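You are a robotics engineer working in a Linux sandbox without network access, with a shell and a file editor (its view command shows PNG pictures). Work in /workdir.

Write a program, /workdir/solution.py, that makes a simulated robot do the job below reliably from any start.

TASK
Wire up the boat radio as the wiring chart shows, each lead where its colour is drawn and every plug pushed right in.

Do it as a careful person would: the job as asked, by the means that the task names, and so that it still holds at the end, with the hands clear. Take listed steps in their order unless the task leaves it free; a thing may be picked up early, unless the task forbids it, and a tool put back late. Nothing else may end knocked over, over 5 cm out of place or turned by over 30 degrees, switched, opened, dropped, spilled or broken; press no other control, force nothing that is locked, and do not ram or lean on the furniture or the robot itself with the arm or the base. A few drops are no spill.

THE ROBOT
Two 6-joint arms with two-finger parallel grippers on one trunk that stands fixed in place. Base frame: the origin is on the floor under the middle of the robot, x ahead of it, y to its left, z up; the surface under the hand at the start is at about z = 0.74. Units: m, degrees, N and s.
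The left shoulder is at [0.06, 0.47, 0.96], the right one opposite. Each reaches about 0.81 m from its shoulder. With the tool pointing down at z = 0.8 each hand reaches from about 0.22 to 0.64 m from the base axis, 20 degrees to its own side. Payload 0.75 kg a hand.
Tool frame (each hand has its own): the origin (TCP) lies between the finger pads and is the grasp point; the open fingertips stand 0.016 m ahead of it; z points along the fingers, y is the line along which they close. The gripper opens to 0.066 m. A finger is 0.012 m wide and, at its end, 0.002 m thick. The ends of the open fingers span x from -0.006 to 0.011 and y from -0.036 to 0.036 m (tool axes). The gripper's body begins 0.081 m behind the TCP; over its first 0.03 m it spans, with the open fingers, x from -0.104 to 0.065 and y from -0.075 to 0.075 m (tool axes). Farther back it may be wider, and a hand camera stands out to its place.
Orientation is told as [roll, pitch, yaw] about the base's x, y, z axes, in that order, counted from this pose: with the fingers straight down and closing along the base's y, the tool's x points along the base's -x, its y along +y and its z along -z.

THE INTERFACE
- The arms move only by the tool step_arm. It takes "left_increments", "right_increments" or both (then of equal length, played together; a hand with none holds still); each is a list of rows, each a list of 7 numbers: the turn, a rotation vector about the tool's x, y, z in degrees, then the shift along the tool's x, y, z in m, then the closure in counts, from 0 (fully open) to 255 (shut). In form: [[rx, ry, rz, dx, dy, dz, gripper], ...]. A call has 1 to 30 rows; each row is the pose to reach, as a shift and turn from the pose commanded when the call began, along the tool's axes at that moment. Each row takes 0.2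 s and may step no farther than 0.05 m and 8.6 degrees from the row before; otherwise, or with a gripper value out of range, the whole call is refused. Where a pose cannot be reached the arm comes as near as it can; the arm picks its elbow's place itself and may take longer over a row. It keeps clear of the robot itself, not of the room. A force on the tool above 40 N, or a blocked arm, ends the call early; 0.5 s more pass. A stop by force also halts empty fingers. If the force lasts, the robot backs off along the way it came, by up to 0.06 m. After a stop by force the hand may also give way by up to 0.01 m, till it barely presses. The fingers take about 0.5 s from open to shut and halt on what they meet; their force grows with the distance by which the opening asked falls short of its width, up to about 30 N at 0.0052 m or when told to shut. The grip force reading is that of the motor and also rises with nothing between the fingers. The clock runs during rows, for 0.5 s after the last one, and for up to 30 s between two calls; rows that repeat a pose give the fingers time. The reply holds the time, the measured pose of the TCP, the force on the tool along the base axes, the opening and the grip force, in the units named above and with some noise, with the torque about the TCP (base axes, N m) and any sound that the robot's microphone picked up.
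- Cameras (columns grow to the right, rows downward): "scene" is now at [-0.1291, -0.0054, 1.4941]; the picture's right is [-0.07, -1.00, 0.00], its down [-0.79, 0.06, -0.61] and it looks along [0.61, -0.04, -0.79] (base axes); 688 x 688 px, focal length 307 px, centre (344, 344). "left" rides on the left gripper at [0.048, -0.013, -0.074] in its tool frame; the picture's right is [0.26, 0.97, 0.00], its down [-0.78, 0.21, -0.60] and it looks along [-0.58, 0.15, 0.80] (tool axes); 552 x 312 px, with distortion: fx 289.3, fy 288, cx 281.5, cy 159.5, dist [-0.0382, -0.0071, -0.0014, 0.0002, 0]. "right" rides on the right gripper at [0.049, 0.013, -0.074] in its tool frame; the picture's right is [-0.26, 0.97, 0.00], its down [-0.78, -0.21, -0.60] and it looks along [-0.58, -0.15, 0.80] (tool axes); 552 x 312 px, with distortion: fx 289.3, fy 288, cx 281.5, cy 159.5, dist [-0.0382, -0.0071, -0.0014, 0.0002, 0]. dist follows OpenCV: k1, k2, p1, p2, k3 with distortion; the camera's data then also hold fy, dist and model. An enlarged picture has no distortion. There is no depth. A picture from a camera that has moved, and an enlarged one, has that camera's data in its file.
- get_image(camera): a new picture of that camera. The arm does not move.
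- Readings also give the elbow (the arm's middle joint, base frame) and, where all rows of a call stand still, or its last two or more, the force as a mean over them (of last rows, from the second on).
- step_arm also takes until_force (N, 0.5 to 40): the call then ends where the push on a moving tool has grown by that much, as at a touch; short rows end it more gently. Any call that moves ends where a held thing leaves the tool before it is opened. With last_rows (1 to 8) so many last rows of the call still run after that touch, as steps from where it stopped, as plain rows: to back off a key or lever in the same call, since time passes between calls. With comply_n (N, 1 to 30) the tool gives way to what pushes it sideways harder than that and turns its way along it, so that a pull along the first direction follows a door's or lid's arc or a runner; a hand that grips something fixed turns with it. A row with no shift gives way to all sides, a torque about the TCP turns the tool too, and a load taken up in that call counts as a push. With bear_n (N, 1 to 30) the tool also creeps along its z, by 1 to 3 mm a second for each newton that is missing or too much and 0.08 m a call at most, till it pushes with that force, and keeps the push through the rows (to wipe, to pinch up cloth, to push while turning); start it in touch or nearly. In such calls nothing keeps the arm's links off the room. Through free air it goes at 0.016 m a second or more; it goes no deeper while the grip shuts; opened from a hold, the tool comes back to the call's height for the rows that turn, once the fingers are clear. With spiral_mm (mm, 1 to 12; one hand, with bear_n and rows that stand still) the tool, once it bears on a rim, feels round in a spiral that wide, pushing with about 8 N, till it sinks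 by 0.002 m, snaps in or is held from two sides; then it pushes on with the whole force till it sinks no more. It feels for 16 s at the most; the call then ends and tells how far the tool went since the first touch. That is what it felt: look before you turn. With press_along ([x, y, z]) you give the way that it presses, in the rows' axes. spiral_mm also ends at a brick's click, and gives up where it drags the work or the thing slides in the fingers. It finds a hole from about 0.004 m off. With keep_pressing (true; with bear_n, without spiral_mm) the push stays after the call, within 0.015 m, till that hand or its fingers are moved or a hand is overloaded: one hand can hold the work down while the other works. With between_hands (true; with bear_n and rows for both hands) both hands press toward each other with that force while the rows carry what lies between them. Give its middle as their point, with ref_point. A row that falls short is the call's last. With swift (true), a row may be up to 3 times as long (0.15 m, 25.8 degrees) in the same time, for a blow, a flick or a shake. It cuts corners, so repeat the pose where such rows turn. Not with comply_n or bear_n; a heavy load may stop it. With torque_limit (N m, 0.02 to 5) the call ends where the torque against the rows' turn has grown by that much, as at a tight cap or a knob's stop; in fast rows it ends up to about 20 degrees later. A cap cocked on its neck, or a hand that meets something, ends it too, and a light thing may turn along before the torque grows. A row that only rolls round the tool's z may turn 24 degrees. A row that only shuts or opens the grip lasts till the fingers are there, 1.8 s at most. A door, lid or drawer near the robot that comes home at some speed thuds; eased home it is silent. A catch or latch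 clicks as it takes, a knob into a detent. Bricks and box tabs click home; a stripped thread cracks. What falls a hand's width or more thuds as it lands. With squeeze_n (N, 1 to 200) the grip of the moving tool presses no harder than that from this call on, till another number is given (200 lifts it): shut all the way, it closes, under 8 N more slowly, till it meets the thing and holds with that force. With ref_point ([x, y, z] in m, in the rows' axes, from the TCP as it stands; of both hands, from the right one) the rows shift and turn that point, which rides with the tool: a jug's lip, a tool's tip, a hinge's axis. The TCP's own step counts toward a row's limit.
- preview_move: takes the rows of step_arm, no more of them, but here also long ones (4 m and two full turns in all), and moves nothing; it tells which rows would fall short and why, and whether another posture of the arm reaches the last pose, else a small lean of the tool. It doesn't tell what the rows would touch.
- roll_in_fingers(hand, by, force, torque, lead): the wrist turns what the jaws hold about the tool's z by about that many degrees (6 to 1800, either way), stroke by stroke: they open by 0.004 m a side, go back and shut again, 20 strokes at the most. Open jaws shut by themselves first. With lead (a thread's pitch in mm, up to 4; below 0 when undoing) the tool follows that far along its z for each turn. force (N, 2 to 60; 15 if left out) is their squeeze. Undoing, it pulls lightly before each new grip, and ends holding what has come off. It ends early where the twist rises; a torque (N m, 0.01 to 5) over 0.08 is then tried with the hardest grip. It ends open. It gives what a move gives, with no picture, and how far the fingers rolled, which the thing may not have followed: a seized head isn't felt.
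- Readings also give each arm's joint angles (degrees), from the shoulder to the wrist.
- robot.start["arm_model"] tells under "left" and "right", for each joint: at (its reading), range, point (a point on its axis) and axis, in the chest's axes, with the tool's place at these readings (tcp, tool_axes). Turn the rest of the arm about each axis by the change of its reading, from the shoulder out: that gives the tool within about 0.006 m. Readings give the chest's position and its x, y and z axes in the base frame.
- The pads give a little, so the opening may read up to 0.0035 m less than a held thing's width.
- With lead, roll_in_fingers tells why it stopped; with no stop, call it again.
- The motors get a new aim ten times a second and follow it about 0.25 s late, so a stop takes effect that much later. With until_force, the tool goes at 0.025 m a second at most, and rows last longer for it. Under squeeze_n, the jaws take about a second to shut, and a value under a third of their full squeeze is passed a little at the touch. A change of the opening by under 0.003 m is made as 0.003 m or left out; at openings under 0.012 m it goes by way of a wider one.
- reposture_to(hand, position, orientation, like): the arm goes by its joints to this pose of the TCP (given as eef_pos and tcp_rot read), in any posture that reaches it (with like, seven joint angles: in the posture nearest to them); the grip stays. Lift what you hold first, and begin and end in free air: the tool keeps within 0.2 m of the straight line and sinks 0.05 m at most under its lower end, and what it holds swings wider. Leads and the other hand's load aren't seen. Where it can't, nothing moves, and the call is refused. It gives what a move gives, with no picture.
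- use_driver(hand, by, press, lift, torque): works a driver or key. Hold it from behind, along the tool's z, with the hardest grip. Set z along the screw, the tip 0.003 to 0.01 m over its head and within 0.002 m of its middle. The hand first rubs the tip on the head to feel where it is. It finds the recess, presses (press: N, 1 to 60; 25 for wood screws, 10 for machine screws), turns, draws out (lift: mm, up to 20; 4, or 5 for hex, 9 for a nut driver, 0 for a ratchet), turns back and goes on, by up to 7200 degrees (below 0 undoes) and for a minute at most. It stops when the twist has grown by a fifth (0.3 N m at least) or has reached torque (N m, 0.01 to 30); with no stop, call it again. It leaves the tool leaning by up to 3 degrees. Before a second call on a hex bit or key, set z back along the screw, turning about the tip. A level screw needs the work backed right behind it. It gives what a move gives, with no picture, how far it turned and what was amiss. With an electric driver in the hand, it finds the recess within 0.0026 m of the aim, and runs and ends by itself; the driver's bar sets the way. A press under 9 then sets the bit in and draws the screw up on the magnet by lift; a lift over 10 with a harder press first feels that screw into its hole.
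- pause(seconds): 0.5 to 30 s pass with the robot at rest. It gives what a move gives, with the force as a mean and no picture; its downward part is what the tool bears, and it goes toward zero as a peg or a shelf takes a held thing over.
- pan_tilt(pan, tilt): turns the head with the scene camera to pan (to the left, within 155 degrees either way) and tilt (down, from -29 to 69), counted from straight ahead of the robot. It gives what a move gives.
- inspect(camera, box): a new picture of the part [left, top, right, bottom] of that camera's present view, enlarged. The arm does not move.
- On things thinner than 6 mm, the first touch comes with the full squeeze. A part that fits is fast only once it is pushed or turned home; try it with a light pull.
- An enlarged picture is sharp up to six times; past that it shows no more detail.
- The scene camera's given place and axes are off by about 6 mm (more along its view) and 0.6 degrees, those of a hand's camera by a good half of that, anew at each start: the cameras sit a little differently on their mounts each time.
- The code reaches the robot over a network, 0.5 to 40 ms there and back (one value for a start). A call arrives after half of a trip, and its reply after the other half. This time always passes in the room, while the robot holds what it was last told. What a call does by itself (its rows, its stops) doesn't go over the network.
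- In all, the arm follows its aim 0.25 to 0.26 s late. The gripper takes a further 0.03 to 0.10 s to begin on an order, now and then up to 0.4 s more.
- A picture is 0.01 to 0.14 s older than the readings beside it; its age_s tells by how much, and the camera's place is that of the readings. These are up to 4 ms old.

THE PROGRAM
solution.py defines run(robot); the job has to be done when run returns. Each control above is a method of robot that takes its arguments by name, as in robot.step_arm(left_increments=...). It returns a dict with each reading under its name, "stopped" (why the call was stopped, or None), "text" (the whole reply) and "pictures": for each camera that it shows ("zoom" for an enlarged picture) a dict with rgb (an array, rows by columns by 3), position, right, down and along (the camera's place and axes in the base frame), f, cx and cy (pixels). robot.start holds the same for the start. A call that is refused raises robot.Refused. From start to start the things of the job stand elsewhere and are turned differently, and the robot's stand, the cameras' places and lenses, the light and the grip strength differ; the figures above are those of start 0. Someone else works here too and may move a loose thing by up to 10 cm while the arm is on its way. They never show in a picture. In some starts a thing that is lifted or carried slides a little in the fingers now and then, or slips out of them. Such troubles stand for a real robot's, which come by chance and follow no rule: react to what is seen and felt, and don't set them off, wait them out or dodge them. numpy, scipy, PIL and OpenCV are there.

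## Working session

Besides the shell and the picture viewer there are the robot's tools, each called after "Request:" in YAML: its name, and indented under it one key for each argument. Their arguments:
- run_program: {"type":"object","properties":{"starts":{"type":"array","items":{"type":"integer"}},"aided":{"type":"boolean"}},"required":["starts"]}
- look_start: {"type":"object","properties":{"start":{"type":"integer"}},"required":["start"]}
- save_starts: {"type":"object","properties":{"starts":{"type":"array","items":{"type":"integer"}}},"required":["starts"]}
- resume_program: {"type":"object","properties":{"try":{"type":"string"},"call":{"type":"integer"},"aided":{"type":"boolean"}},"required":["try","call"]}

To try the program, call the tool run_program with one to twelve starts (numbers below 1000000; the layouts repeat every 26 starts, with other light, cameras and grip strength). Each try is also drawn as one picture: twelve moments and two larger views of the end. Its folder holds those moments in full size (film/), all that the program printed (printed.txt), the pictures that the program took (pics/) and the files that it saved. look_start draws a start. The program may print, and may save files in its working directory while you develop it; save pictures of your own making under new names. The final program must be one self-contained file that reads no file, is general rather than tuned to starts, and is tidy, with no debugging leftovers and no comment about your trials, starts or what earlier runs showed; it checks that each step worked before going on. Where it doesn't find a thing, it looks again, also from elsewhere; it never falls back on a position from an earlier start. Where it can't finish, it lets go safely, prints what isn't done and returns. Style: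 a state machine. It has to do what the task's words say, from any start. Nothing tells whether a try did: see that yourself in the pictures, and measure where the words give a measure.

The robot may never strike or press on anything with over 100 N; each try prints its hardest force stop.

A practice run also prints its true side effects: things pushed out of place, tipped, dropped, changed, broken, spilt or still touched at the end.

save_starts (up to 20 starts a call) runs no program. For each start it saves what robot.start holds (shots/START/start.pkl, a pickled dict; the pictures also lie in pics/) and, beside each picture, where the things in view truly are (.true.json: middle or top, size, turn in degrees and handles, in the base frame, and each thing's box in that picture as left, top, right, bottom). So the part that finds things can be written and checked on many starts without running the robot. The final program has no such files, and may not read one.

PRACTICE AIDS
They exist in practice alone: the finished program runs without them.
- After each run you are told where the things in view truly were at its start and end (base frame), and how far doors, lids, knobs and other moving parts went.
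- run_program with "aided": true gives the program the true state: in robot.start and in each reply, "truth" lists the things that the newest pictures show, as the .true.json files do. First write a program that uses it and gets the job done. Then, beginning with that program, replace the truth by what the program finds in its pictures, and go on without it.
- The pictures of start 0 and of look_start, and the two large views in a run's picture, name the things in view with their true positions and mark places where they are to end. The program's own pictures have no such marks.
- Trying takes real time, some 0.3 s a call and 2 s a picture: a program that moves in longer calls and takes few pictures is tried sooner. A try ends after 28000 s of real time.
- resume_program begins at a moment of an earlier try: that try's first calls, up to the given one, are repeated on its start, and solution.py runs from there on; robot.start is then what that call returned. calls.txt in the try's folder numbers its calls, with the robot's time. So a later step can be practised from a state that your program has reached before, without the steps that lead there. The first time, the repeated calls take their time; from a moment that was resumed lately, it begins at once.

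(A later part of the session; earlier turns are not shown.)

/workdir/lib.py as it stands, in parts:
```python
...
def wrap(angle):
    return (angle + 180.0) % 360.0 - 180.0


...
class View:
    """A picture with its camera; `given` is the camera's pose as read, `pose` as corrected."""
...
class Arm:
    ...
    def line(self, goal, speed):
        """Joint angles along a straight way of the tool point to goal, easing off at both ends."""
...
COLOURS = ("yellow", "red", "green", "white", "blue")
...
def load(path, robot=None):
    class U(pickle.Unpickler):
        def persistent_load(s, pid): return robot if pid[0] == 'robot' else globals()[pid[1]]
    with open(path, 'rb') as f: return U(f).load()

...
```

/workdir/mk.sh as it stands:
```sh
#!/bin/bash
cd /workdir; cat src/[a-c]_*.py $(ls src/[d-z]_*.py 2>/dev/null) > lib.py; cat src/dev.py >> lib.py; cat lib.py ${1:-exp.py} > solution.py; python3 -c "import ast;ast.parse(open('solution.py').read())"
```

```bash
cd /workdir && cat src/e_table.py src/g_plan.py
```

```text
# ---------------------------------------------------------------- the leads on the table

COLOURS = ("yellow", "red", "green", "white", "blue")
PLUG_Z = TABLE_Z + PLUG_HALF[2]
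CORD_LENGTH = 0.38
WOOD = np.array([170.0, 120.0, 70.0])
SWATCHES = (("yellow", (255, 208, 45)), ("yellow", (200, 150, 25)), ("yellow", (250, 220, 100)),
            ("red", (210, 50, 35)), ("red", (230, 85, 65)), ("green", (35, 148, 58)), ("green", (75, 150, 70)),
            ("blue", (45, 105, 215)), ("blue", (70, 110, 175)), ("white", (255, 250, 250)), ("white", (195, 175, 150)),
            (None, WOOD), (None, (215, 160, 100)), (None, (110, 70, 30)), (None, (90, 70, 50)), (None, (45, 45, 50)))


def classify(rgb, wood):
    """For each colour the index in COLOURS, or -1 for anything else; wood is the table's colour there."""
    def traits(colour):
        return np.concatenate([chroma(colour), 0.16 * np.log(np.sum(colour, -1, keepdims=True) + 20.0)], -1)
    seen = traits(np.asarray(rgb, np.float32) * (WOOD / np.maximum(wood, 10)).astype(np.float32))
    nearest = np.argmin([((seen - traits(swatch)) ** 2).sum(-1) for _, swatch in SWATCHES], axis=0)
    return np.array([COLOURS.index(name) if name else -1 for name, _ in SWATCHES])[nearest]


def cord_between(a, b):
    """Points along the likely course of a cord between two plugs."""
    ends = [plug.apply([SLEEVE[:, 0].min(), 0, 0]) for plug in (a, b)]
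    t = np.linspace(0, 1, 60)[:, None]
    for reach in np.arange(0.05, 0.26, 0.01):
        course = ((1 - t) ** 3 * ends[0] + 3 * (1 - t) ** 2 * t * (ends[0] - reach * a.R[:, 0])
                  + 3 * (1 - t) * t ** 2 * (ends[1] - reach * b.R[:, 0]) + t ** 3 * ends[1])
        if np.linalg.norm(np.diff(course, axis=0), axis=1).sum() > CORD_LENGTH:
            break
    return np.vstack([a.p, course, b.p])


class Table:
    """What the scene camera shows of the leads: a map from above, the loose plugs and the filled sockets."""

    STEP = 0.001

    def __init__(self, views, panel, wiring, seats):
        self.views, self.frame, self.eye = views, panel.frame, views[0].pose.p
        first, last = panel.frame.local(panel.sockets[[0, -1]])[:, 1]
        self.corner = np.array([-0.008, first + 0.21])
        xs, ys = np.meshgrid(np.arange(self.corner[0], -0.32, -self.STEP),
                             np.arange(self.corner[1], last - 0.17, -self.STEP), indexing="ij")
        self.grid = self.frame.apply(np.stack([xs, ys, np.full_like(xs, PLUG_Z - SOCKET_Z)], -1))
        image, seen = mosaic(views, self.grid)
        self.wood = median_filter(np.median(image[20:260], axis=0), (81, 1), mode="nearest")
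        self.labels = np.where(seen, classify(image, self.wood), -1)
        leads = cv2.morphologyEx((self.labels >= 0).astype(np.uint8), cv2.MORPH_OPEN, np.ones((3, 3)))
        self.room = cv2.distanceTransform(1 - leads, cv2.DIST_L2, 3) * self.STEP
        self.gaps = {k: gap for k, seat in seats.items() if (gap := self.gap_at(seat, wiring[k])) is not None}
        self.loose = [(colour, plug) for colour in COLOURS
                      for plug in self.find_plugs(colour)[:2 - sum(wiring[k] == colour for k in self.gaps)]]

    def pixels(self, points):
        """Column and row of the map at which points of the room show."""
        flat = meet_plane(self.eye, np.asarray(points) - self.eye, PLUG_Z * UP, UP)
        return ((self.corner - self.frame.local(flat)[..., :2]) / self.STEP)[..., ::-1]

    def lookup(self, chart, points):
        u, v = np.moveaxis(np.round(self.pixels(points)).astype(int), -1, 0)
        return chart[np.clip(v, 0, chart.shape[0] - 1), np.clip(u, 0, chart.shape[1] - 1)]

    def best_view(self, point):
        return min(self.views, key=lambda view: np.abs(view.project(point) - np.array(view.rgb.shape[1::-1]) / 2).max())

    def silhouette(self, plug, corner, shape):
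        mask = np.zeros(shape, np.uint8)
        for part in (BODY, SLEEVE, np.vstack([hoop(-0.025, 0.0025), hoop(-0.034, 0.0025)])):
            hull = cv2.convexHull(np.round((self.pixels(plug.apply(part)) - corner) * 8).astype(np.int32))
            cv2.fillConvexPoly(mask, hull, 1, shift=3)
        return mask

    def find_plugs(self, colour):
        """The poses of the plugs of one colour that lie on the table, the surest first."""
        own = (self.labels == COLOURS.index(colour)).astype(np.float32)
        bare = (self.labels < 0).astype(np.float32)
        density = cv2.GaussianBlur(cv2.filter2D(own, -1, disc(9)), (0, 0), 2)
        peaks = np.argwhere((density == cv2.dilate(density, np.ones((15, 15)))) & (density > 0.45))
        own, bare = np.pad(own, 60), np.pad(bare, 60)
        found = []
        for v, u in sorted(peaks, key=lambda vu: -density[tuple(vu)])[:8]:
            guesses = []
            for yaw in range(0, 360, 12):
                inside = self.silhouette(Pose(self.grid[v, u], heading(yaw)), [u - 42, v - 42], (85, 85))
                around = cv2.dilate(inside, disc(5).astype(bool).astype(np.uint8)) - cv2.dilate(inside, np.ones((3, 3)))
                window = np.s_[v + 8:v + 113, u + 8:u + 113]
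                score = (cv2.matchTemplate(own[window] - bare[window], np.float32(inside / inside.sum()), cv2.TM_CCORR)
                         - cv2.matchTemplate(own[window], np.float32(around / around.sum()), cv2.TM_CCORR))
                _, best, _, (du, dv) = cv2.minMaxLoc(score)
                guesses.append((best, Pose(self.grid[v, u] - self.frame.R @ [dv - 10, du - 10, 0] * self.STEP, heading(yaw))))
            found.append(max(guesses, key=lambda guess: guess[0]))
        plugs = []
        for score, guess in sorted(found, key=lambda guess: -guess[0]):
            if score > 0.35 and all(np.linalg.norm(guess.p - other.p) > 0.015 for other in plugs):
                plug, share = fit_plug(self.best_view(guess.p), guess, [0.002, 0.002, 0.0005, 2, 2, 6], 0.003)
                plug = plug if share > 0.5 else guess
                plugs.append(Pose([*plug.p[:2], PLUG_Z], heading(yaw_of(plug.R))))
        return plugs

    def gap_at(self, seat, colour):
        """How far a plug of this colour stands out of its seat, or None if there is none."""
        view = self.best_view(seat.p)
        face = seat.apply([[[PLUG_HALF[0], y, z] for y in (-0.002, 0, 0.002)] for z in (-0.002, 0, 0.002)])
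        wood = self.wood[int(self.pixels(seat.p)[0])]
        if np.mean(classify(view.sample(face)[0], wood) == COLOURS.index(colour)) < 0.75:
            return None
        plug, _ = fit_plug(view, seat, [0.003, 0.0005, 0.0002, 8, 0.5, 0.5], 0.005)
        return float(-seat.local(plug.p)[0])

    def obstruction(self, plug, along):
        """The share of the fingers' places, at this spot along a plug, that other cords or plugs take up."""
        points = plug.apply([[along + x, side * y, z] for x in np.linspace(-0.012, 0.008, 11) for side in (-1, 1)
                             for y in (0.010, 0.013, 0.016, 0.019) for z in (-0.005, 0.002, 0.010)])
        itself = cv2.dilate(self.silhouette(plug, [0, 0], self.room.shape), np.ones((5, 5)))
        return float(np.mean(self.lookup((self.room == 0) & (itself == 0), points)))

    def cover(self, colour, plug):
        """The share of a plug that other leads hide."""
        labels = self.labels[cv2.erode(self.silhouette(plug, [0, 0], self.room.shape), np.ones((3, 3))) > 0]
        return float(np.mean((labels >= 0) & (labels != COLOURS.index(colour)))) if labels.size else 0.0


# ---------------------------------------------------------------- what to do next

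PLUGGING_LEANS = (30, 25, 35, 20)           # of the fingers from the vertical, toward the pin
DEVICE_TOP = TABLE_Z + 0.128
HAND_POINTS = np.array([[x, side * y, z] for side in (-1, 1) for x, y, z in (
    (-0.104, 0.028, -0.09), (-0.104, 0.0, -0.09), (-0.104, 0.028, -0.14), (-0.104, 0.0, -0.14), (-0.05, 0.028, -0.095),
    (-0.022, 0.075, -0.065), (0.022, 0.075, -0.065), (-0.022, 0.075, -0.1), (0.065, 0.025, -0.07),
    (-0.016, 0.042, -0.04), (0.022, 0.042, -0.04), (-0.002, 0.018, 0.016), (0.011, 0.018, 0.016))])


def grip_on_plug(lean, backward=False):
    """The tool's pose in the plug's frame, the fingers' lowest corner a little above the plug's underside."""
    axes = hand_axes(180 if backward else 0, lean)
    corner = axes @ [0.011, 0, 0.016]
    return Pose([-corner[0] - 0.005 * (-1 if backward else 1), 0, -0.0045 - corner[2]], axes)


def hover_over(tool):
    """From here the hand's camera sees the plug that the tool will take, beyond the fingertips."""
    return tool.ahead(-0.008, 0, -0.034)


@dataclass
class Move:
    """One plug to be taken by one arm with one grip, and put into a socket or else down on a spot."""
    cost: float
    colour: str
    plug: Pose
    arm: Arm
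    grip: Pose
    socket: int = None
    spot: Pose = None
    landing: float = 0.0


class Planner:
    """Chooses the next move so that cords are not laid over plugs that have yet to be taken."""

    def __init__(self, arms, panel, wiring):
        self.arms, self.panel, self.wiring = arms, panel, wiring
        self.failures, self.relays = [], Counter()

    def seat(self, socket):
        """The pose of a plug that is right in."""
        return Pose(self.panel.sockets[socket], self.panel.frame.R).ahead(-PLUG_HALF[0])

    def is_clear(self, tool):
        """Whether the hand keeps off the table, the devices, the aerial on the last one and the wall."""
        x, y, z = (self.panel.frame.local(tool.apply(HAND_POINTS)) + SOCKET_Z * UP).T
        first, last = self.panel.frame.local(self.panel.sockets[[0, -1]])[:, 1]
        front = np.where(z > SOCKET_Z + 0.02, -0.014, -0.003)
        in_row = (x > front) & (z < DEVICE_TOP) & (y < first + 0.06) & (y > last - 0.045)
        at_aerial = (x > 0.024) & (np.abs(y - last) < 0.025)
        return not (in_row | at_aerial | (y > first + 0.25) | (z < TABLE_Z)).any()

    def strain(self, arm, tool):
        """How awkward a tool pose is; infinite if it is out of reach or not clear."""
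        postures = arm.postures(tool) if self.is_clear(tool) else []
        return min(map(arm.awkwardness, postures), default=np.inf) + max(0.0, arm.stretch(tool) - 0.95) * 30

    def strain_to_take(self, arm, tool):
        first = self.strain(arm, tool)
        return first if np.isinf(first) else (first + self.strain(arm, hover_over(tool))) / 2

    def way_in(self, arm, socket, grip):
        """The least strain for putting a plug held so into a socket, and the plug's roll for it."""
        if (self.panel.sockets[socket][1] + 0.05 * arm.sign) * arm.sign < 0:
            return np.inf, 0
        return min((self.strain(arm, self.seat(socket).rolled(roll).ahead(0.001) @ grip) + abs(roll) / 25, roll)
                   for roll in range(-30, 31, 6))

    def other_end(self, table, colour, plug):
        ends = [self.seat(k) for k in table.gaps if self.wiring[k] == colour]
        ends += [other for name, other in table.loose if name == colour and other is not plug]
        return ends[0] if ends else None

    def buried(self, table, colour, plug, goal):
        """For each loose plug of the other leads, how surely the cord would come to lie on it."""
        other = self.other_end(table, colour, plug)
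        course = cord_between(goal, other or goal.ahead(-0.1))[:, :2]
        return np.array([0.0 if name == colour else
                         np.clip((0.04 - np.linalg.norm(course - loose.p[:2], axis=1).min()) / 0.025, 0, 1)
                         for name, loose in table.loose])

    def dragging(self, table, colour, plug, goal):
        """The cost of pulling the lead's other plug along; infinite if that one is plugged in."""
        other = self.other_end(table, colour, plug)
        excess = 0.0 if other is None else np.linalg.norm(other.p - goal.p) - (CORD_LENGTH - 0.03)
        if excess <= 0:
            return 0.0
        return np.inf if other.p[2] > PLUG_Z + 0.02 else excess * 12

    def access(self, table, colour, plug):
        """The cost of getting the fingers round a plug, and where along it they best come down."""
        taken = {along: table.obstruction(plug, along) for along in (0.0, -0.012, 0.012, -0.024, 0.024, -0.036)
                 if self.panel.frame.local(plug.apply([along, 0, 0]))[0] < -0.02}
        landing = min(taken, key=lambda along: taken[along] + abs(along) * 1.5, default=0.0)
        cost = 12 * taken.get(0.0, 0.0) + 20 * taken.get(landing, 0.0) + 20 * table.cover(colour, plug)
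        return cost, landing

    def setbacks(self, move):
        """A cost for each earlier failure of much the same move."""
        return sum(1.5 + 2.0 * (np.allclose(old.grip.R, move.grip.R) and old.arm is move.arm) for old in self.failures
                   if old.colour == move.colour and np.linalg.norm(old.plug.p - move.plug.p) < 0.02)

    def choose(self, table):
        """The best next move, or None if there is none."""
        open_sockets = [k for k in range(SOCKETS) if k not in table.gaps]
        ways_in = {(arm, k, lean): self.way_in(arm, k, grip_on_plug(lean))[0] + abs(lean - 30) / 25
                   for arm in self.arms.values() for k in open_sockets for lean in PLUGGING_LEANS}
        moves, stuck, in_the_way = [], [], np.zeros(len(table.loose))
        for index, (colour, plug) in enumerate(table.loose):
            access, landing = self.access(table, colour, plug)
            direct = []
            for (arm, k, lean), strain in ways_in.items():
                if self.wiring[k] == colour and np.isfinite(strain):
                    grip = grip_on_plug(lean)
                    strain += self.strain_to_take(arm, plug @ grip) + self.dragging(table, colour, plug, self.seat(k))
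                    if np.isfinite(strain):
                        buried = self.buried(table, colour, plug, self.seat(k))
                        in_the_way = np.maximum(in_the_way, buried * (access < 2))
                        travel = 2 * np.linalg.norm(self.seat(k).p - plug.p)
                        direct.append(Move(access + strain + travel + 7 * buried.sum(), colour, plug, arm, grip,
                                           socket=k, landing=landing))
            moves += direct
            stuck.append(not direct)
        for move in moves:
            move.cost += self.setbacks(move)
        for index, (colour, plug) in enumerate(table.loose):
            base = 1.5 if stuck[index] else 3.5 if in_the_way[index] > 0.3 else 7.0
            base += 2.0 * max(0, self.relays[colour] - 1)
            if base < min((move.cost for move in moves), default=np.inf):
                moves += self.relay(table, colour, plug, ways_in, base)
        return min(moves, key=lambda move: move.cost, default=None)

    def spots(self, table, colour, plug):
        """Places on the table for a plug to wait at, each with its cost, the cheapest first."""
        courses = [cord_between(*(self.seat(k) for k in range(SOCKETS) if self.wiring[k] == name))[:, :2]
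                   for name in COLOURS if name != colour]
        sockets = [self.seat(k).p for k in range(SOCKETS) if self.wiring[k] == colour and k not in table.gaps]
        first, last = self.panel.frame.local(self.panel.sockets[[0, -1]])[:, 1]
        found = []
        for x, y in itertools.product(np.arange(-0.22, -0.07, 0.02), np.arange(last - 0.08, first + 0.12, 0.025)):
            place = self.panel.frame.apply([x, y, PLUG_Z - SOCKET_Z])
            nearest_cord = min(np.linalg.norm(course - place[:2], axis=1).min() for course in courses)
            cost = (4 * np.clip((0.045 - nearest_cord) / 0.03, 0, 1) + 2 * np.linalg.norm(place - plug.p)
                    + 2 * min(np.linalg.norm(place - socket) for socket in sockets) + 15 * max(0.0, -0.18 - x))
            for yaw in (-30, 0, 30):
                spot = Pose(place, heading(yaw) @ self.panel.frame.R)
                room = table.lookup(table.room, spot.apply([[-0.015, 0, 0], [0, 0, 0], [0.015, 0, 0]])).min()
                found.append((cost + 4 * np.clip((0.03 - room) / 0.025, 0, 1) + abs(yaw) / 150, spot))
        return sorted(found, key=lambda pair: pair[0])

    def relay(self, table, colour, plug, ways_in, base):
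        """The best move that puts a plug down where an arm can take it into a socket (a list of one or none)."""
        access, landing = self.access(table, colour, plug)
        takes = [Move(self.strain_to_take(arm, plug @ grip) + extra, colour, plug, arm, grip, landing=landing)
                 for arm in self.arms.values() for grip, extra in
                 [(grip_on_plug(lean), abs(lean - 20) / 40) for lean in (40, 30, 20, 10, 0)]
                 + [(grip_on_plug(lean, True), 0.8) for lean in (25, 10, 0)]]
        takes = [take for take in takes if np.isfinite(take.cost)]
        onward = {}
        for (arm, k, lean), strain in ways_in.items():
            if self.wiring[k] == colour and strain < onward.get((arm, lean), np.inf):
                onward[arm, lean] = strain
        best, best_cost = [], np.inf
        for cost, spot in self.spots(table, colour, plug) if takes else []:
            if cost > best_cost:
                break
            cost += self.dragging(table, colour, plug, spot) + (np.linalg.norm(spot.p - plug.p) < 0.05) * 3
            cost += min((self.strain_to_take(arm, spot @ grip_on_plug(lean)) + strain
                         for (arm, lean), strain in onward.items() if cost + strain < best_cost), default=np.inf)
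            for take in takes if cost < best_cost else []:
                total = cost + take.cost + self.setbacks(take) + self.strain(take.arm, spot @ take.grip)
                if total < best_cost:
                    total += 4 * self.buried(table, colour, plug, spot).sum()
                if total < best_cost:
                    best_cost = total
                    best = [Move(base + access + 0.4 * total, colour, plug, take.arm, take.grip, spot=spot, landing=landing)]
        return best
```

```bash
cd /workdir && cat src/dev.py dv.py mp.py exp.py; ls runs
```

```text
# ---------------------------------------------------------------- dev harness
import pickle, time, traceback, os, io
np.set_printoptions(precision=4, suppress=True, linewidth=200)


class Spy:
    def __init__(s, robot):
        s.robot, s.start, s.Refused = robot, robot.start, robot.Refused
        s.log = []; s.truth = robot.start.get('truth'); s.t = 0; s.notes = []; s.base = 0
    def __getattr__(s, name):
        if name.startswith('__'): raise AttributeError(name)
        def call(**k):
            r = getattr(s.robot, name)(**k)
            if r.get('truth'): s.truth = r['truth']
            s.t = r.get('time_s', s.t)
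            s.last = r
            keep = dict(r)
            if not KEEP_PICS: keep['pictures'] = {c: {a: b for a, b in p.items() if a != 'rgb'} for c, p in (r.get('pictures') or {}).items()}
            s.log.append((name, k, keep))
            return r
        return call
    @property
    def n(s): return s.base + len(s.log)
    def plugs(s, col): return [t for t in (s.truth or []) if t['name'] == col + ' radio plug']
    def save(s): dump((dict(s.start), s.log, s.notes), 'log.pkl')

KEEP_PICS = True

class _P(pickle.Pickler):
    def persistent_id(s, o):
        if isinstance(o, Spy): return ('robot',)
        if isinstance(o, type) and globals().get(o.__name__) is o and o.__module__ == __name__: return ('class', o.__name__)
        return None

def dump(o, path):
    with open(path, 'wb') as f: _P(f, protocol=4).dump(o)

def load(path, robot=None):
    class U(pickle.Unpickler):
        def persistent_load(s, pid): return robot if pid[0] == 'robot' else globals()[pid[1]]
    with open(path, 'rb') as f: return U(f).load()

def checkpoint(job):
    dump(job, 'ck_%d.pkl' % job.robot.n)

def restore(robot, folder, n):
    robot.base = n
    return load('/workdir/%s/ck_%d.pkl' % (folder, n), robot)

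def true_pose(t):
    return Pose(t['centre'], heading(t['yaw'] + 90))
import lib; from lib import *
class J: pass
lib.J=J
def draw(view,pose,size=260,half=0.04,txt='',shown=None,guess=None):
    c=view.project(pose.p); s=view.focal[0]/np.linalg.norm(pose.p-view.pose.p)*half; k=size/(2*s)
    M=np.array([[k,0,size/2-k*c[0]],[0,k,size/2-k*c[1]]]); im=cv2.warpAffine(view.rgb[...,::-1].copy(),M,(size,size),flags=cv2.INTER_CUBIC)
    for q,col in ((guess,(0,0,0)),(pose,(255,255,0))):
        if q is None: continue
        pts,_=outline(view,q)
        if shown: pts=pts[shown(pts)]
        for p in view.project(q.apply(pts)): cv2.circle(im,tuple(np.round((M@np.r_[p,1])*16).astype(int)),14,col,-1,cv2.LINE_AA,4)
    cv2.putText(im,txt,(3,13),0,0.45,(255,255,255),3); cv2.putText(im,txt,(3,13),0,0.45,(200,0,200),1); return im
def sheet(ims,cols,path='v/m.png'):
    ims=list(ims)+[np.zeros_like(ims[0])]*(-len(ims)%cols)
    cv2.imwrite(path,np.vstack([np.hstack(ims[i:i+cols]) for i in range(0,len(ims),cols)]))
import cv2,glob,numpy as np,sys
# usage: mp.py run cols scale names...
run=glob.glob(f'runs/{sys.argv[1]}*')[0]; cols=int(sys.argv[2]); W=int(sys.argv[3])
fs=[]
for n in sys.argv[4:]:
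    fs+=sorted(glob.glob(f'{run}/{n}' if '/' in n else f'{run}/pics/{n}*.png'))
ims=[]
for f in fs:
    im=cv2.imread(f); im=cv2.resize(im,(W,int(im.shape[0]*W/im.shape[1])),interpolation=cv2.INTER_AREA if W<im.shape[1] else cv2.INTER_CUBIC)
    cv2.putText(im,f.split('/')[-1][:-4],(3,14),0,0.5,(255,0,255),1); ims.append(im)
rows=[]
for i in range(0,len(ims),cols):
    r=ims[i:i+cols]; H=max(x.shape[0] for x in r)
    r=[np.pad(x,((0,H-x.shape[0]),(0,0),(0,0))) for x in r]+[np.zeros((H,W,3),np.uint8)]*(cols-len(r))
    rows.append(np.hstack(r))
cv2.imwrite('v/m.png',np.vstack(rows))
class J: pass
def run(robot):
    robot=Spy(robot)
    try: go(robot, restore(robot,'runs/011_start5',40))
    finally: robot.save()
def go(robot,job):
    L,R=job.arms['left'],job.arms['right']; P=job.panel
    for a in (L,R): a.links=np.linalg.norm(np.diff(a.points[[1,2,4]],axis=0),axis=1)
    print(R.limits.tolist())
    def flip(q): return np.r_[q[:3],wrap(q[3]+180),-q[4],wrap(q[5]+180)]
    def goto(pose,neg):
        q=R.posture(pose)
        if q is None: print('none'); return
        if neg: q=R.inverse(pose,flip(q))
        r=R.follow(R.line(q,0.03)); print(neg,q.round(0),'got',R.q.round(0),((R.tool.p-pose.p)*1000).round(1),turn_of(pose.R.T@R.tool.R).round(1),r['stopped'],robot.t)
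    for y,yaw,pit,neg in [(-0.42,0,0,0),(-0.42,-20,35,1),(-0.42,0,0,0),(-0.40,25,35,1),(-0.3,0,30,0),(-0.42,-10,30,1),(-0.44,40,35,1),(-0.35,0,5,0),(-0.44,-30,40,1),(-0.2,0,30,0)]:
        goto(Pose([0.36,y,0.81],hand_axes(yaw,pit)),neg)
    R.move(Pose([0.40,-0.12,0.86],hand_axes(0,0)))
    L.move(Pose([0.38,0.17,0.86],hand_axes(-90,45)))
    w=View(robot.get_image(camera='scene')['pictures']['scene']); u,v=w.project(R.tool.p+[0,0,0.08]); robot.notes.append((View(robot.inspect(camera='scene',box=[int(u-80),int(v-80),int(u+80),int(v+80)])['pictures']['zoom']),R.tool))
    robot.notes.append((L.look(),R.tool))
002_start1
003_start0
004_start0
005_start0
006_start0
007_start0
008_start0
009_start1
010_start0
010_start1
010_start3
010_start7
011_start0
011_start2
011_start4
011_start5
012_start2
013_start2
014_start2
015_start2
016_start5
```

View /workdir/start0/pics/000_scene.png

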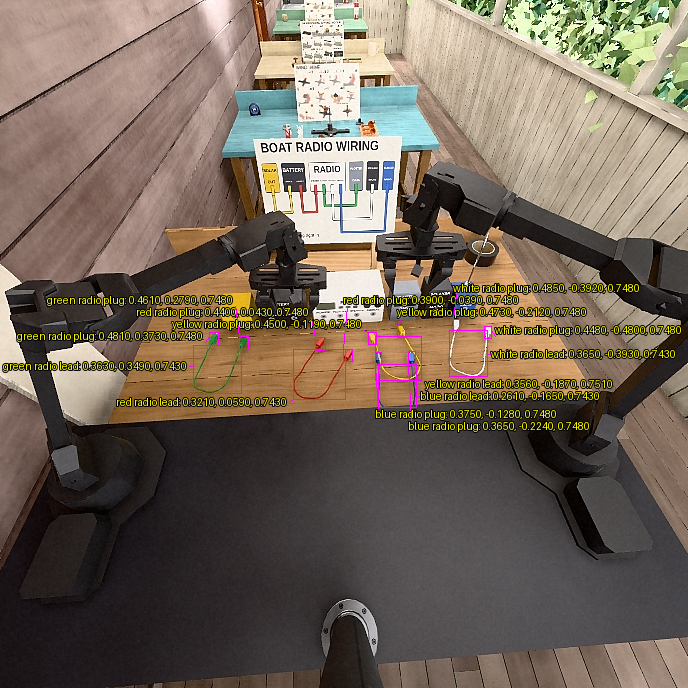

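```bash
cd /workdir && ls old runs/010_start1 runs/010_start1/pics runs/015_start2 runs/015_start2/pics; cat t7.py; cat runs/015_start2/printed.txt | head -50; nproc; free -g
```

```text
old:
arm1.py
cal.pkl
cal.py
cal2.py
cal3.py
geo0.py
idk.py
kin.py
lib0.py
tmpl.pkl

runs/010_start1:
calls.txt
film
film.png
log.pkl
pics
printed.txt
solution.py

runs/010_start1/pics:
000_left.json
000_left.png
000_right.json
000_right.png
000_scene.json
000_scene.png
005_scene.json
005_scene.png
006_zoom.json
006_zoom.png
007_zoom.json
007_zoom.png
008_zoom.json
008_zoom.png
009_zoom.json
009_zoom.png
010_zoom.json
010_zoom.png
011_zoom.json
011_zoom.png
012_zoom.json
012_zoom.png
013_zoom.json
013_zoom.png
015_left.json
015_left.png
018_left.json
018_left.png
020_left.json
020_left.png
023_left.json
023_left.png
025_left.json
025_left.png
027_left.json
027_left.png
032_right.json
032_right.png
035_right.json
035_right.png
037_right.json
037_right.png
040_right.json
040_right.png
042_right.json
042_right.png
044_right.json
044_right.png

runs/015_start2:
calls.txt
film
film.png
log.pkl
pics
printed.txt
solution.py

runs/015_start2/pics:
095_zoom.json
095_zoom.png
from dv import *
W=['yellow','yellow','red','red','green','white','blue','green','white','blue']
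def show(m): return f"{m.cost:.1f} {m.colour} {m.plug.p[:2].round(2)} {m.arm.side} lean{np.degrees(np.arccos(-m.grip.R[2,2])):.0f} land{m.landing} -> "+(f"S{m.socket}" if m.socket is not None else f"{m.spot.p[:2].round(2)} yaw{yaw_of(m.spot.R):.0f}")
for st in (0,2,4,5):
    job=load(f'v/job{st}.pkl'); P=job.panel; eye=P.geometry(P.errors)[0]
    for a in job.arms.values(): a.links=np.linalg.norm(np.diff(a.points[[1,2,4]],axis=0),axis=1)
    for v in job.T: v.pose=eye@P.eye.inverse()@v.given
    pl=Planner(job.arms,P,W); T=Table(job.T,P,W,{})
    print('start',st)
    for i in range(20):
        t=time.time(); m=pl.choose(T)
        if m is None: print('none',T.loose); break
        print(' ',show(m),'%.1fs'%(time.time()-t))
        sil=cv2.dilate(T.silhouette(m.plug,[0,0],T.room.shape),np.ones((5,5)))
        T.loose=[(c,p) for c,p in T.loose if p is not m.plug]
        T.labels[T.labels==COLOURS.index(m.colour)]=-1; T.room=cv2.distanceTransform((T.labels<0).astype(np.uint8),cv2.DIST_L2,3)*.001
        if m.socket is None: T.loose.append((m.colour,m.spot)); pl.relays[m.colour]+=1
        else: T.gaps[m.socket]=0
        if not T.loose: break
(0.0, 0.0) [-2.6  0.1 -0.2] [ 0.1  0.4 -0.8] [ 2.  -0.1 -0.5] [ 3.7 -0.1 -0.5]
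(1.0, 0.0) [-3.6  2.4 -0.3] [0.5 1.6 0.9] [ 2.4 -0.1 -0.3] [ 2.8 -0.1 -0. ]
(-1.0, 0.0) [-2.7 -0.7 -0.5] [ 1.  -0.1  0.2] [ 1.9 -0.2  0.2] [ 4.7 -0.2  0.1]
(0.0, 1.0) [-2.2 -0.1  2. ] [ 0.1 -0.1  1.5] [ 1.9 -0.1  0.7] [ 4.  -0.1  0.6]
(0.0, -1.0) [-2.1  0.3 -1.6] [ 0.5  0.1 -1.5] [ 1.4 -0.5 -1.1] [ 3.8 -0.2 -0.7]
(2.0, 0.0) [-2.6  2.9  0.6] [0.3 2.4 1. ] [ 1.1 -0.  -0.4] [ 2.4 -0.1 -0.4]
(-2.0, 0.0) [-2.2 -2.4  0.5] [ 0.6 -0.3 -0.5] [ 2.6 -0.4 -0.4] [ 4.2 -0.  -0.7]
(0.0, 2.0) [-1.6 -0.3  2.6] [0.4 0.3 2.5] [ 2.3 -0.1  1.5] [ 4.1 -0.   1.3]
(0.0, -2.0) [-1.3 -1.1 -1.8] [ 0.1  1.  -2.1] [ 0.3 -1.7 -4.4] [ 0.4 -2.  -4. ]
(3.0, 0.0) [-1.8  3.2  0.1] [0.4 2.8 1. ] [ 1.8 -0.2  1.3] [2.8 0.  1.1]
(-3.0, 0.0) [-2.1 -2.8 -0.8] [ 0.3 -3.2 -0.3] [ 0.3 -4.5 -1.6] [ 0.8 -5.1 -1. ]
(0.0, 3.0) [-2.3 -0.1  3. ] [ 0.6 -0.2  3.1] [ 2.8 -0.2  2.6] [ 2.9 -0.4  2.5]
(0.0, -3.0) [-1.8  0.8 -2.8] [-0.7  0.9 -3.9] [ 0.6 -0.4 -4.5] [ 0.8 -1.7 -5. ]
2
               total        used        free      shared  buff/cache   available
Mem:               3           0           3           0           0           3
Swap:              0           0           0
```

```bash
cd /workdir && python3 mp.py 010_start1 3 520 005 006 007 010 011 013; cat runs/010_start1/calls.txt | head -20; ls runs/011_start0/pics | head -40
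```

```text
1 3.2 s step_arm
2 5.7 s step_arm
3 6.8 s pan_tilt
4 6.9 s get_image
5 6.9 s inspect
6 7.0 s inspect
7 7.0 s inspect
8 7.1 s inspect
9 7.5 s inspect
10 7.5 s inspect
11 7.6 s inspect
12 7.6 s inspect
13 10.9 s step_arm
14 10.9 s get_image
15 13.3 s step_arm
16 13.4 s get_image
17 15.7 s step_arm
18 15.8 s get_image
19 18.4 s step_arm
20 18.4 s get_image
000_left.json
000_left.png
000_right.json
000_right.png
000_scene.json
000_scene.png
005_scene.json
005_scene.png
006_zoom.json
006_zoom.png
007_zoom.json
007_zoom.png
008_zoom.json
008_zoom.png
009_zoom.json
009_zoom.png
010_zoom.json
010_zoom.png
011_zoom.json
011_zoom.png
012_zoom.json
012_zoom.png
013_zoom.json
013_zoom.png
015_left.json
015_left.png
018_left.json
018_left.png
020_left.json
020_left.png
023_left.json
023_left.png
025_left.json
025_left.png
027_left.json
027_left.png
032_right.json
032_right.png
035_right.json
035_right.png
```

View /workdir/v/m.png

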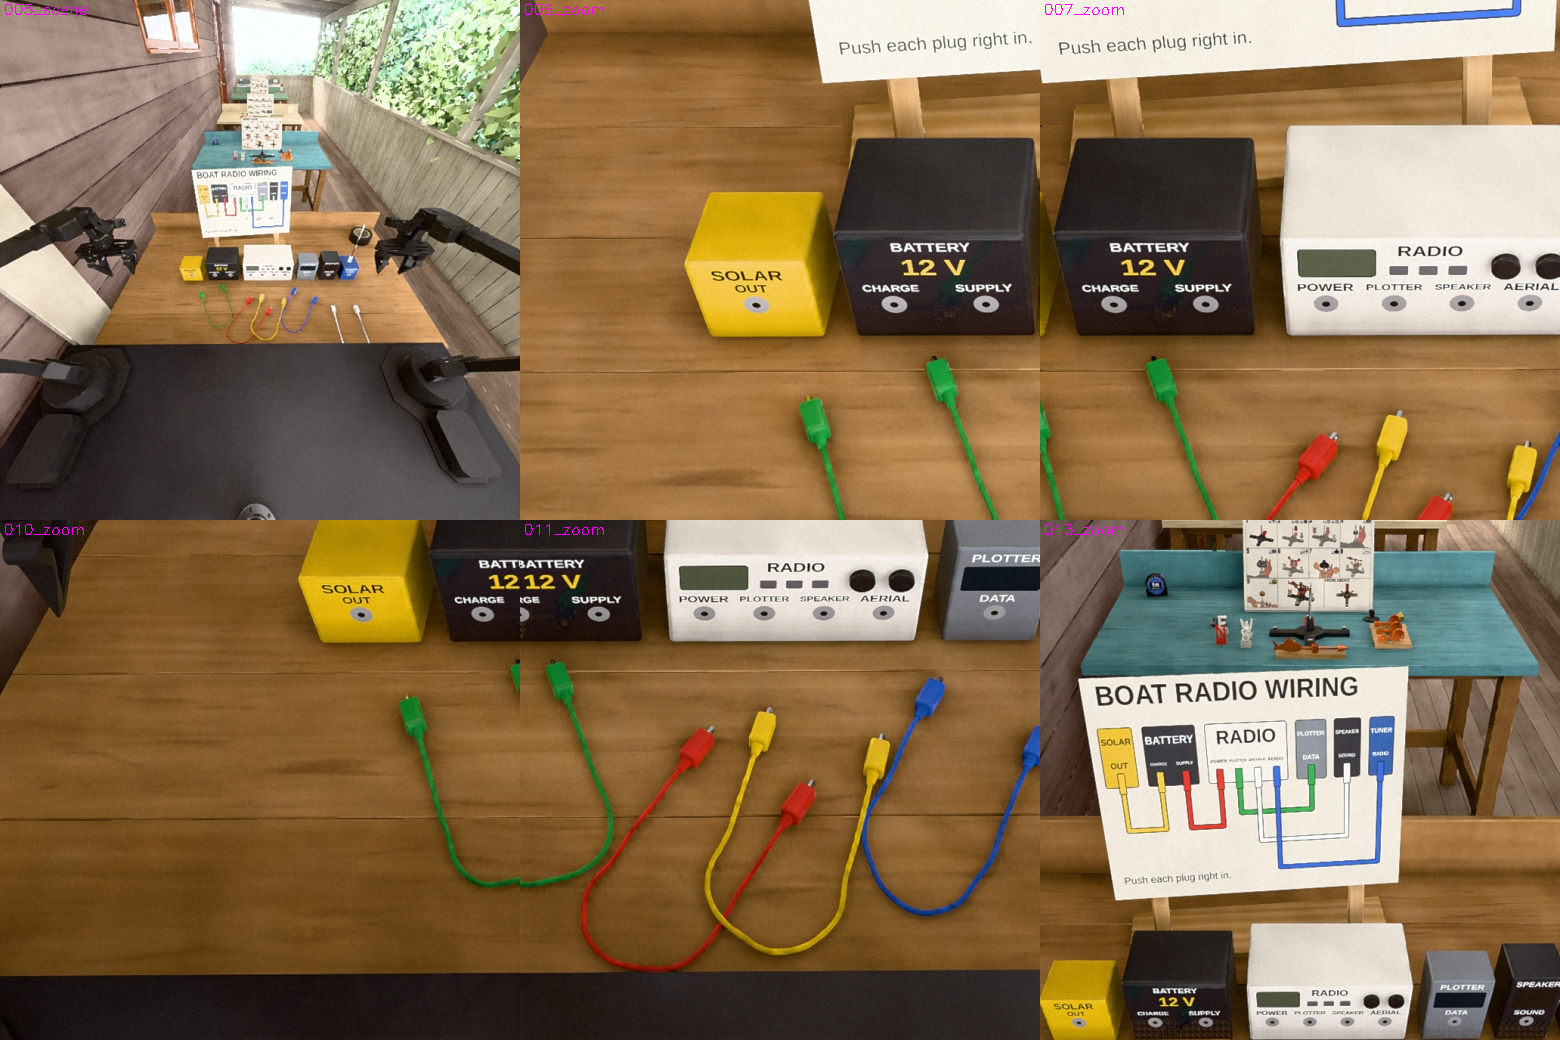

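```bash
cd /workdir && df -h . | tail -1 && cat > src/f_chart.py <<'EOF'


# ---------------------------------------------------------------- the wiring chart

INK_HUES = (("red", 0), ("yellow", 48), ("green", 130), ("blue", 220))


def ink_of(tint):
    """The colour of a stroke, given as shares of the paper's red, green and blue; None for black ink."""
    hue, saturation, _ = cv2.cvtColor(np.float32([[tint]]), cv2.COLOR_RGB2HSV)[0, 0]
    return min(INK_HUES, key=lambda ink: abs(wrap(hue - ink[1])))[0] if saturation > 0.35 else None


def leads_across(line):
    """The leads that a line across the chart cuts, left to right; a white one is drawn as its two edges."""
    edges = np.flatnonzero(np.diff(np.r_[False, line.min(1) < 0.8, False])).reshape(-1, 2)
    strokes = [(a, b, ink_of(line[(a + b - 1) // 2])) for a, b in edges if b - a < len(line) / 25]
    inked = [(a, b) for a, b, ink in strokes if ink]
    if not inked:
        return ()
    width = np.median([b - a for a, b in inked])
    leads, edge = [], None
    for a, b, ink in strokes:
        if ink:
            leads.append(ink)
        elif edge is not None and 0.5 * width < b - edge < 1.6 * width:
            leads.append("white")
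            a = None
        edge = None if ink else a
    return tuple(leads)


def read_chart(view):
    """The colour drawn at each socket, left to right, or None if the picture does not show it surely."""
    image = view.rgb.astype(np.float32)
    size = image.shape[1] // 25 | 1
    paper = cv2.blur(cv2.morphologyEx(image, cv2.MORPH_CLOSE, np.ones((1, size))), (3, 3))
    is_paper = (paper.min(-1) > 0.6 * np.percentile(image.min(-1), 97)) & (paper.min(-1) > 0.65 * paper.max(-1))
    tints = cv2.blur(np.where(is_paper[..., None], image / np.maximum(paper, 1), 1).astype(np.float32), (1, 3))
    votes = Counter()
    for slope in (-0.12, -0.06, 0.0, 0.06, 0.12):
        level = cv2.warpAffine(tints, np.float32([[1, 0, 0], [slope, 1, -slope * image.shape[1] / 2]]),
                               image.shape[1::-1], borderValue=(1, 1, 1))
        votes.update(leads for leads in map(leads_across, level[::2]) if sorted(leads) == sorted(COLOURS * 2))
    for leads, count in votes.most_common(1):
        if count >= 8 and count > 0.8 * sum(votes.values()):
            return leads
    return None
EOF
cat > t8.py <<'EOF'
from dv import *
import glob, json
def pic(path):
    d=json.load(open(path[:-3]+'json')); d['rgb']=cv2.imread(path)[...,::-1]; return View(d)
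vs=[pic(f'runs/010_start{s}/pics/013_zoom.png') for s in (1,3,7)]
for st in (0,2,4,5):
    j=load(f'v/job{st}.pkl'); vs+=j.C if isinstance(j.C,list) else [j.C]
import lib
class C2(Counter):
    def most_common(s,n): print(dict(s)); return Counter.most_common(s,n)
lib.Counter=C2
for v in vs:
    t=time.time(); print(v.rgb.shape, read_chart(v), time.time()-t)
EOF
./mk.sh && python3 t8.py
```

```text
/dev/vda        252G  2.3G   79G   3% /
{('yellow', 'yellow', 'red', 'red', 'green', 'white', 'blue', 'green', 'white', 'blue'): 46}
(688, 688, 3) ('yellow', 'yellow', 'red', 'red', 'green', 'white', 'blue', 'green', 'white', 'blue') 0.2166271209716797
{('yellow', 'yellow', 'red', 'red', 'green', 'white', 'blue', 'green', 'white', 'blue'): 8}
(688, 688, 3) ('yellow', 'yellow', 'red', 'red', 'green', 'white', 'blue', 'green', 'white', 'blue') 0.23409056663513184
{('yellow', 'yellow', 'red', 'red', 'green', 'white', 'blue', 'green', 'white', 'blue'): 55}
(688, 688, 3) ('yellow', 'yellow', 'red', 'red', 'green', 'white', 'blue', 'green', 'white', 'blue') 0.22277498245239258
{('yellow', 'yellow', 'red', 'red', 'green', 'white', 'blue', 'green', 'white', 'blue'): 15}
(688, 688, 3) ('yellow', 'yellow', 'red', 'red', 'green', 'white', 'blue', 'green', 'white', 'blue') 0.2246248722076416
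{('yellow', 'yellow', 'red', 'red', 'green', 'white', 'blue', 'green', 'white', 'blue'): 22}
(688, 688, 3) ('yellow', 'yellow', 'red', 'red', 'green', 'white', 'blue', 'green', 'white', 'blue') 0.22489428520202637
{('yellow', 'yellow', 'red', 'red', 'green', 'white', 'blue', 'green', 'white', 'blue'): 35}
(688, 688, 3) ('yellow', 'yellow', 'red', 'red', 'green', 'white', 'blue', 'green', 'white', 'blue') 0.2200322151184082
{('yellow', 'yellow', 'red', 'red', 'green', 'white', 'blue', 'green', 'white', 'blue'): 54}
(688, 688, 3) ('yellow', 'yellow', 'red', 'red', 'green', 'white', 'blue', 'green', 'white', 'blue') 0.2164909839630127
```

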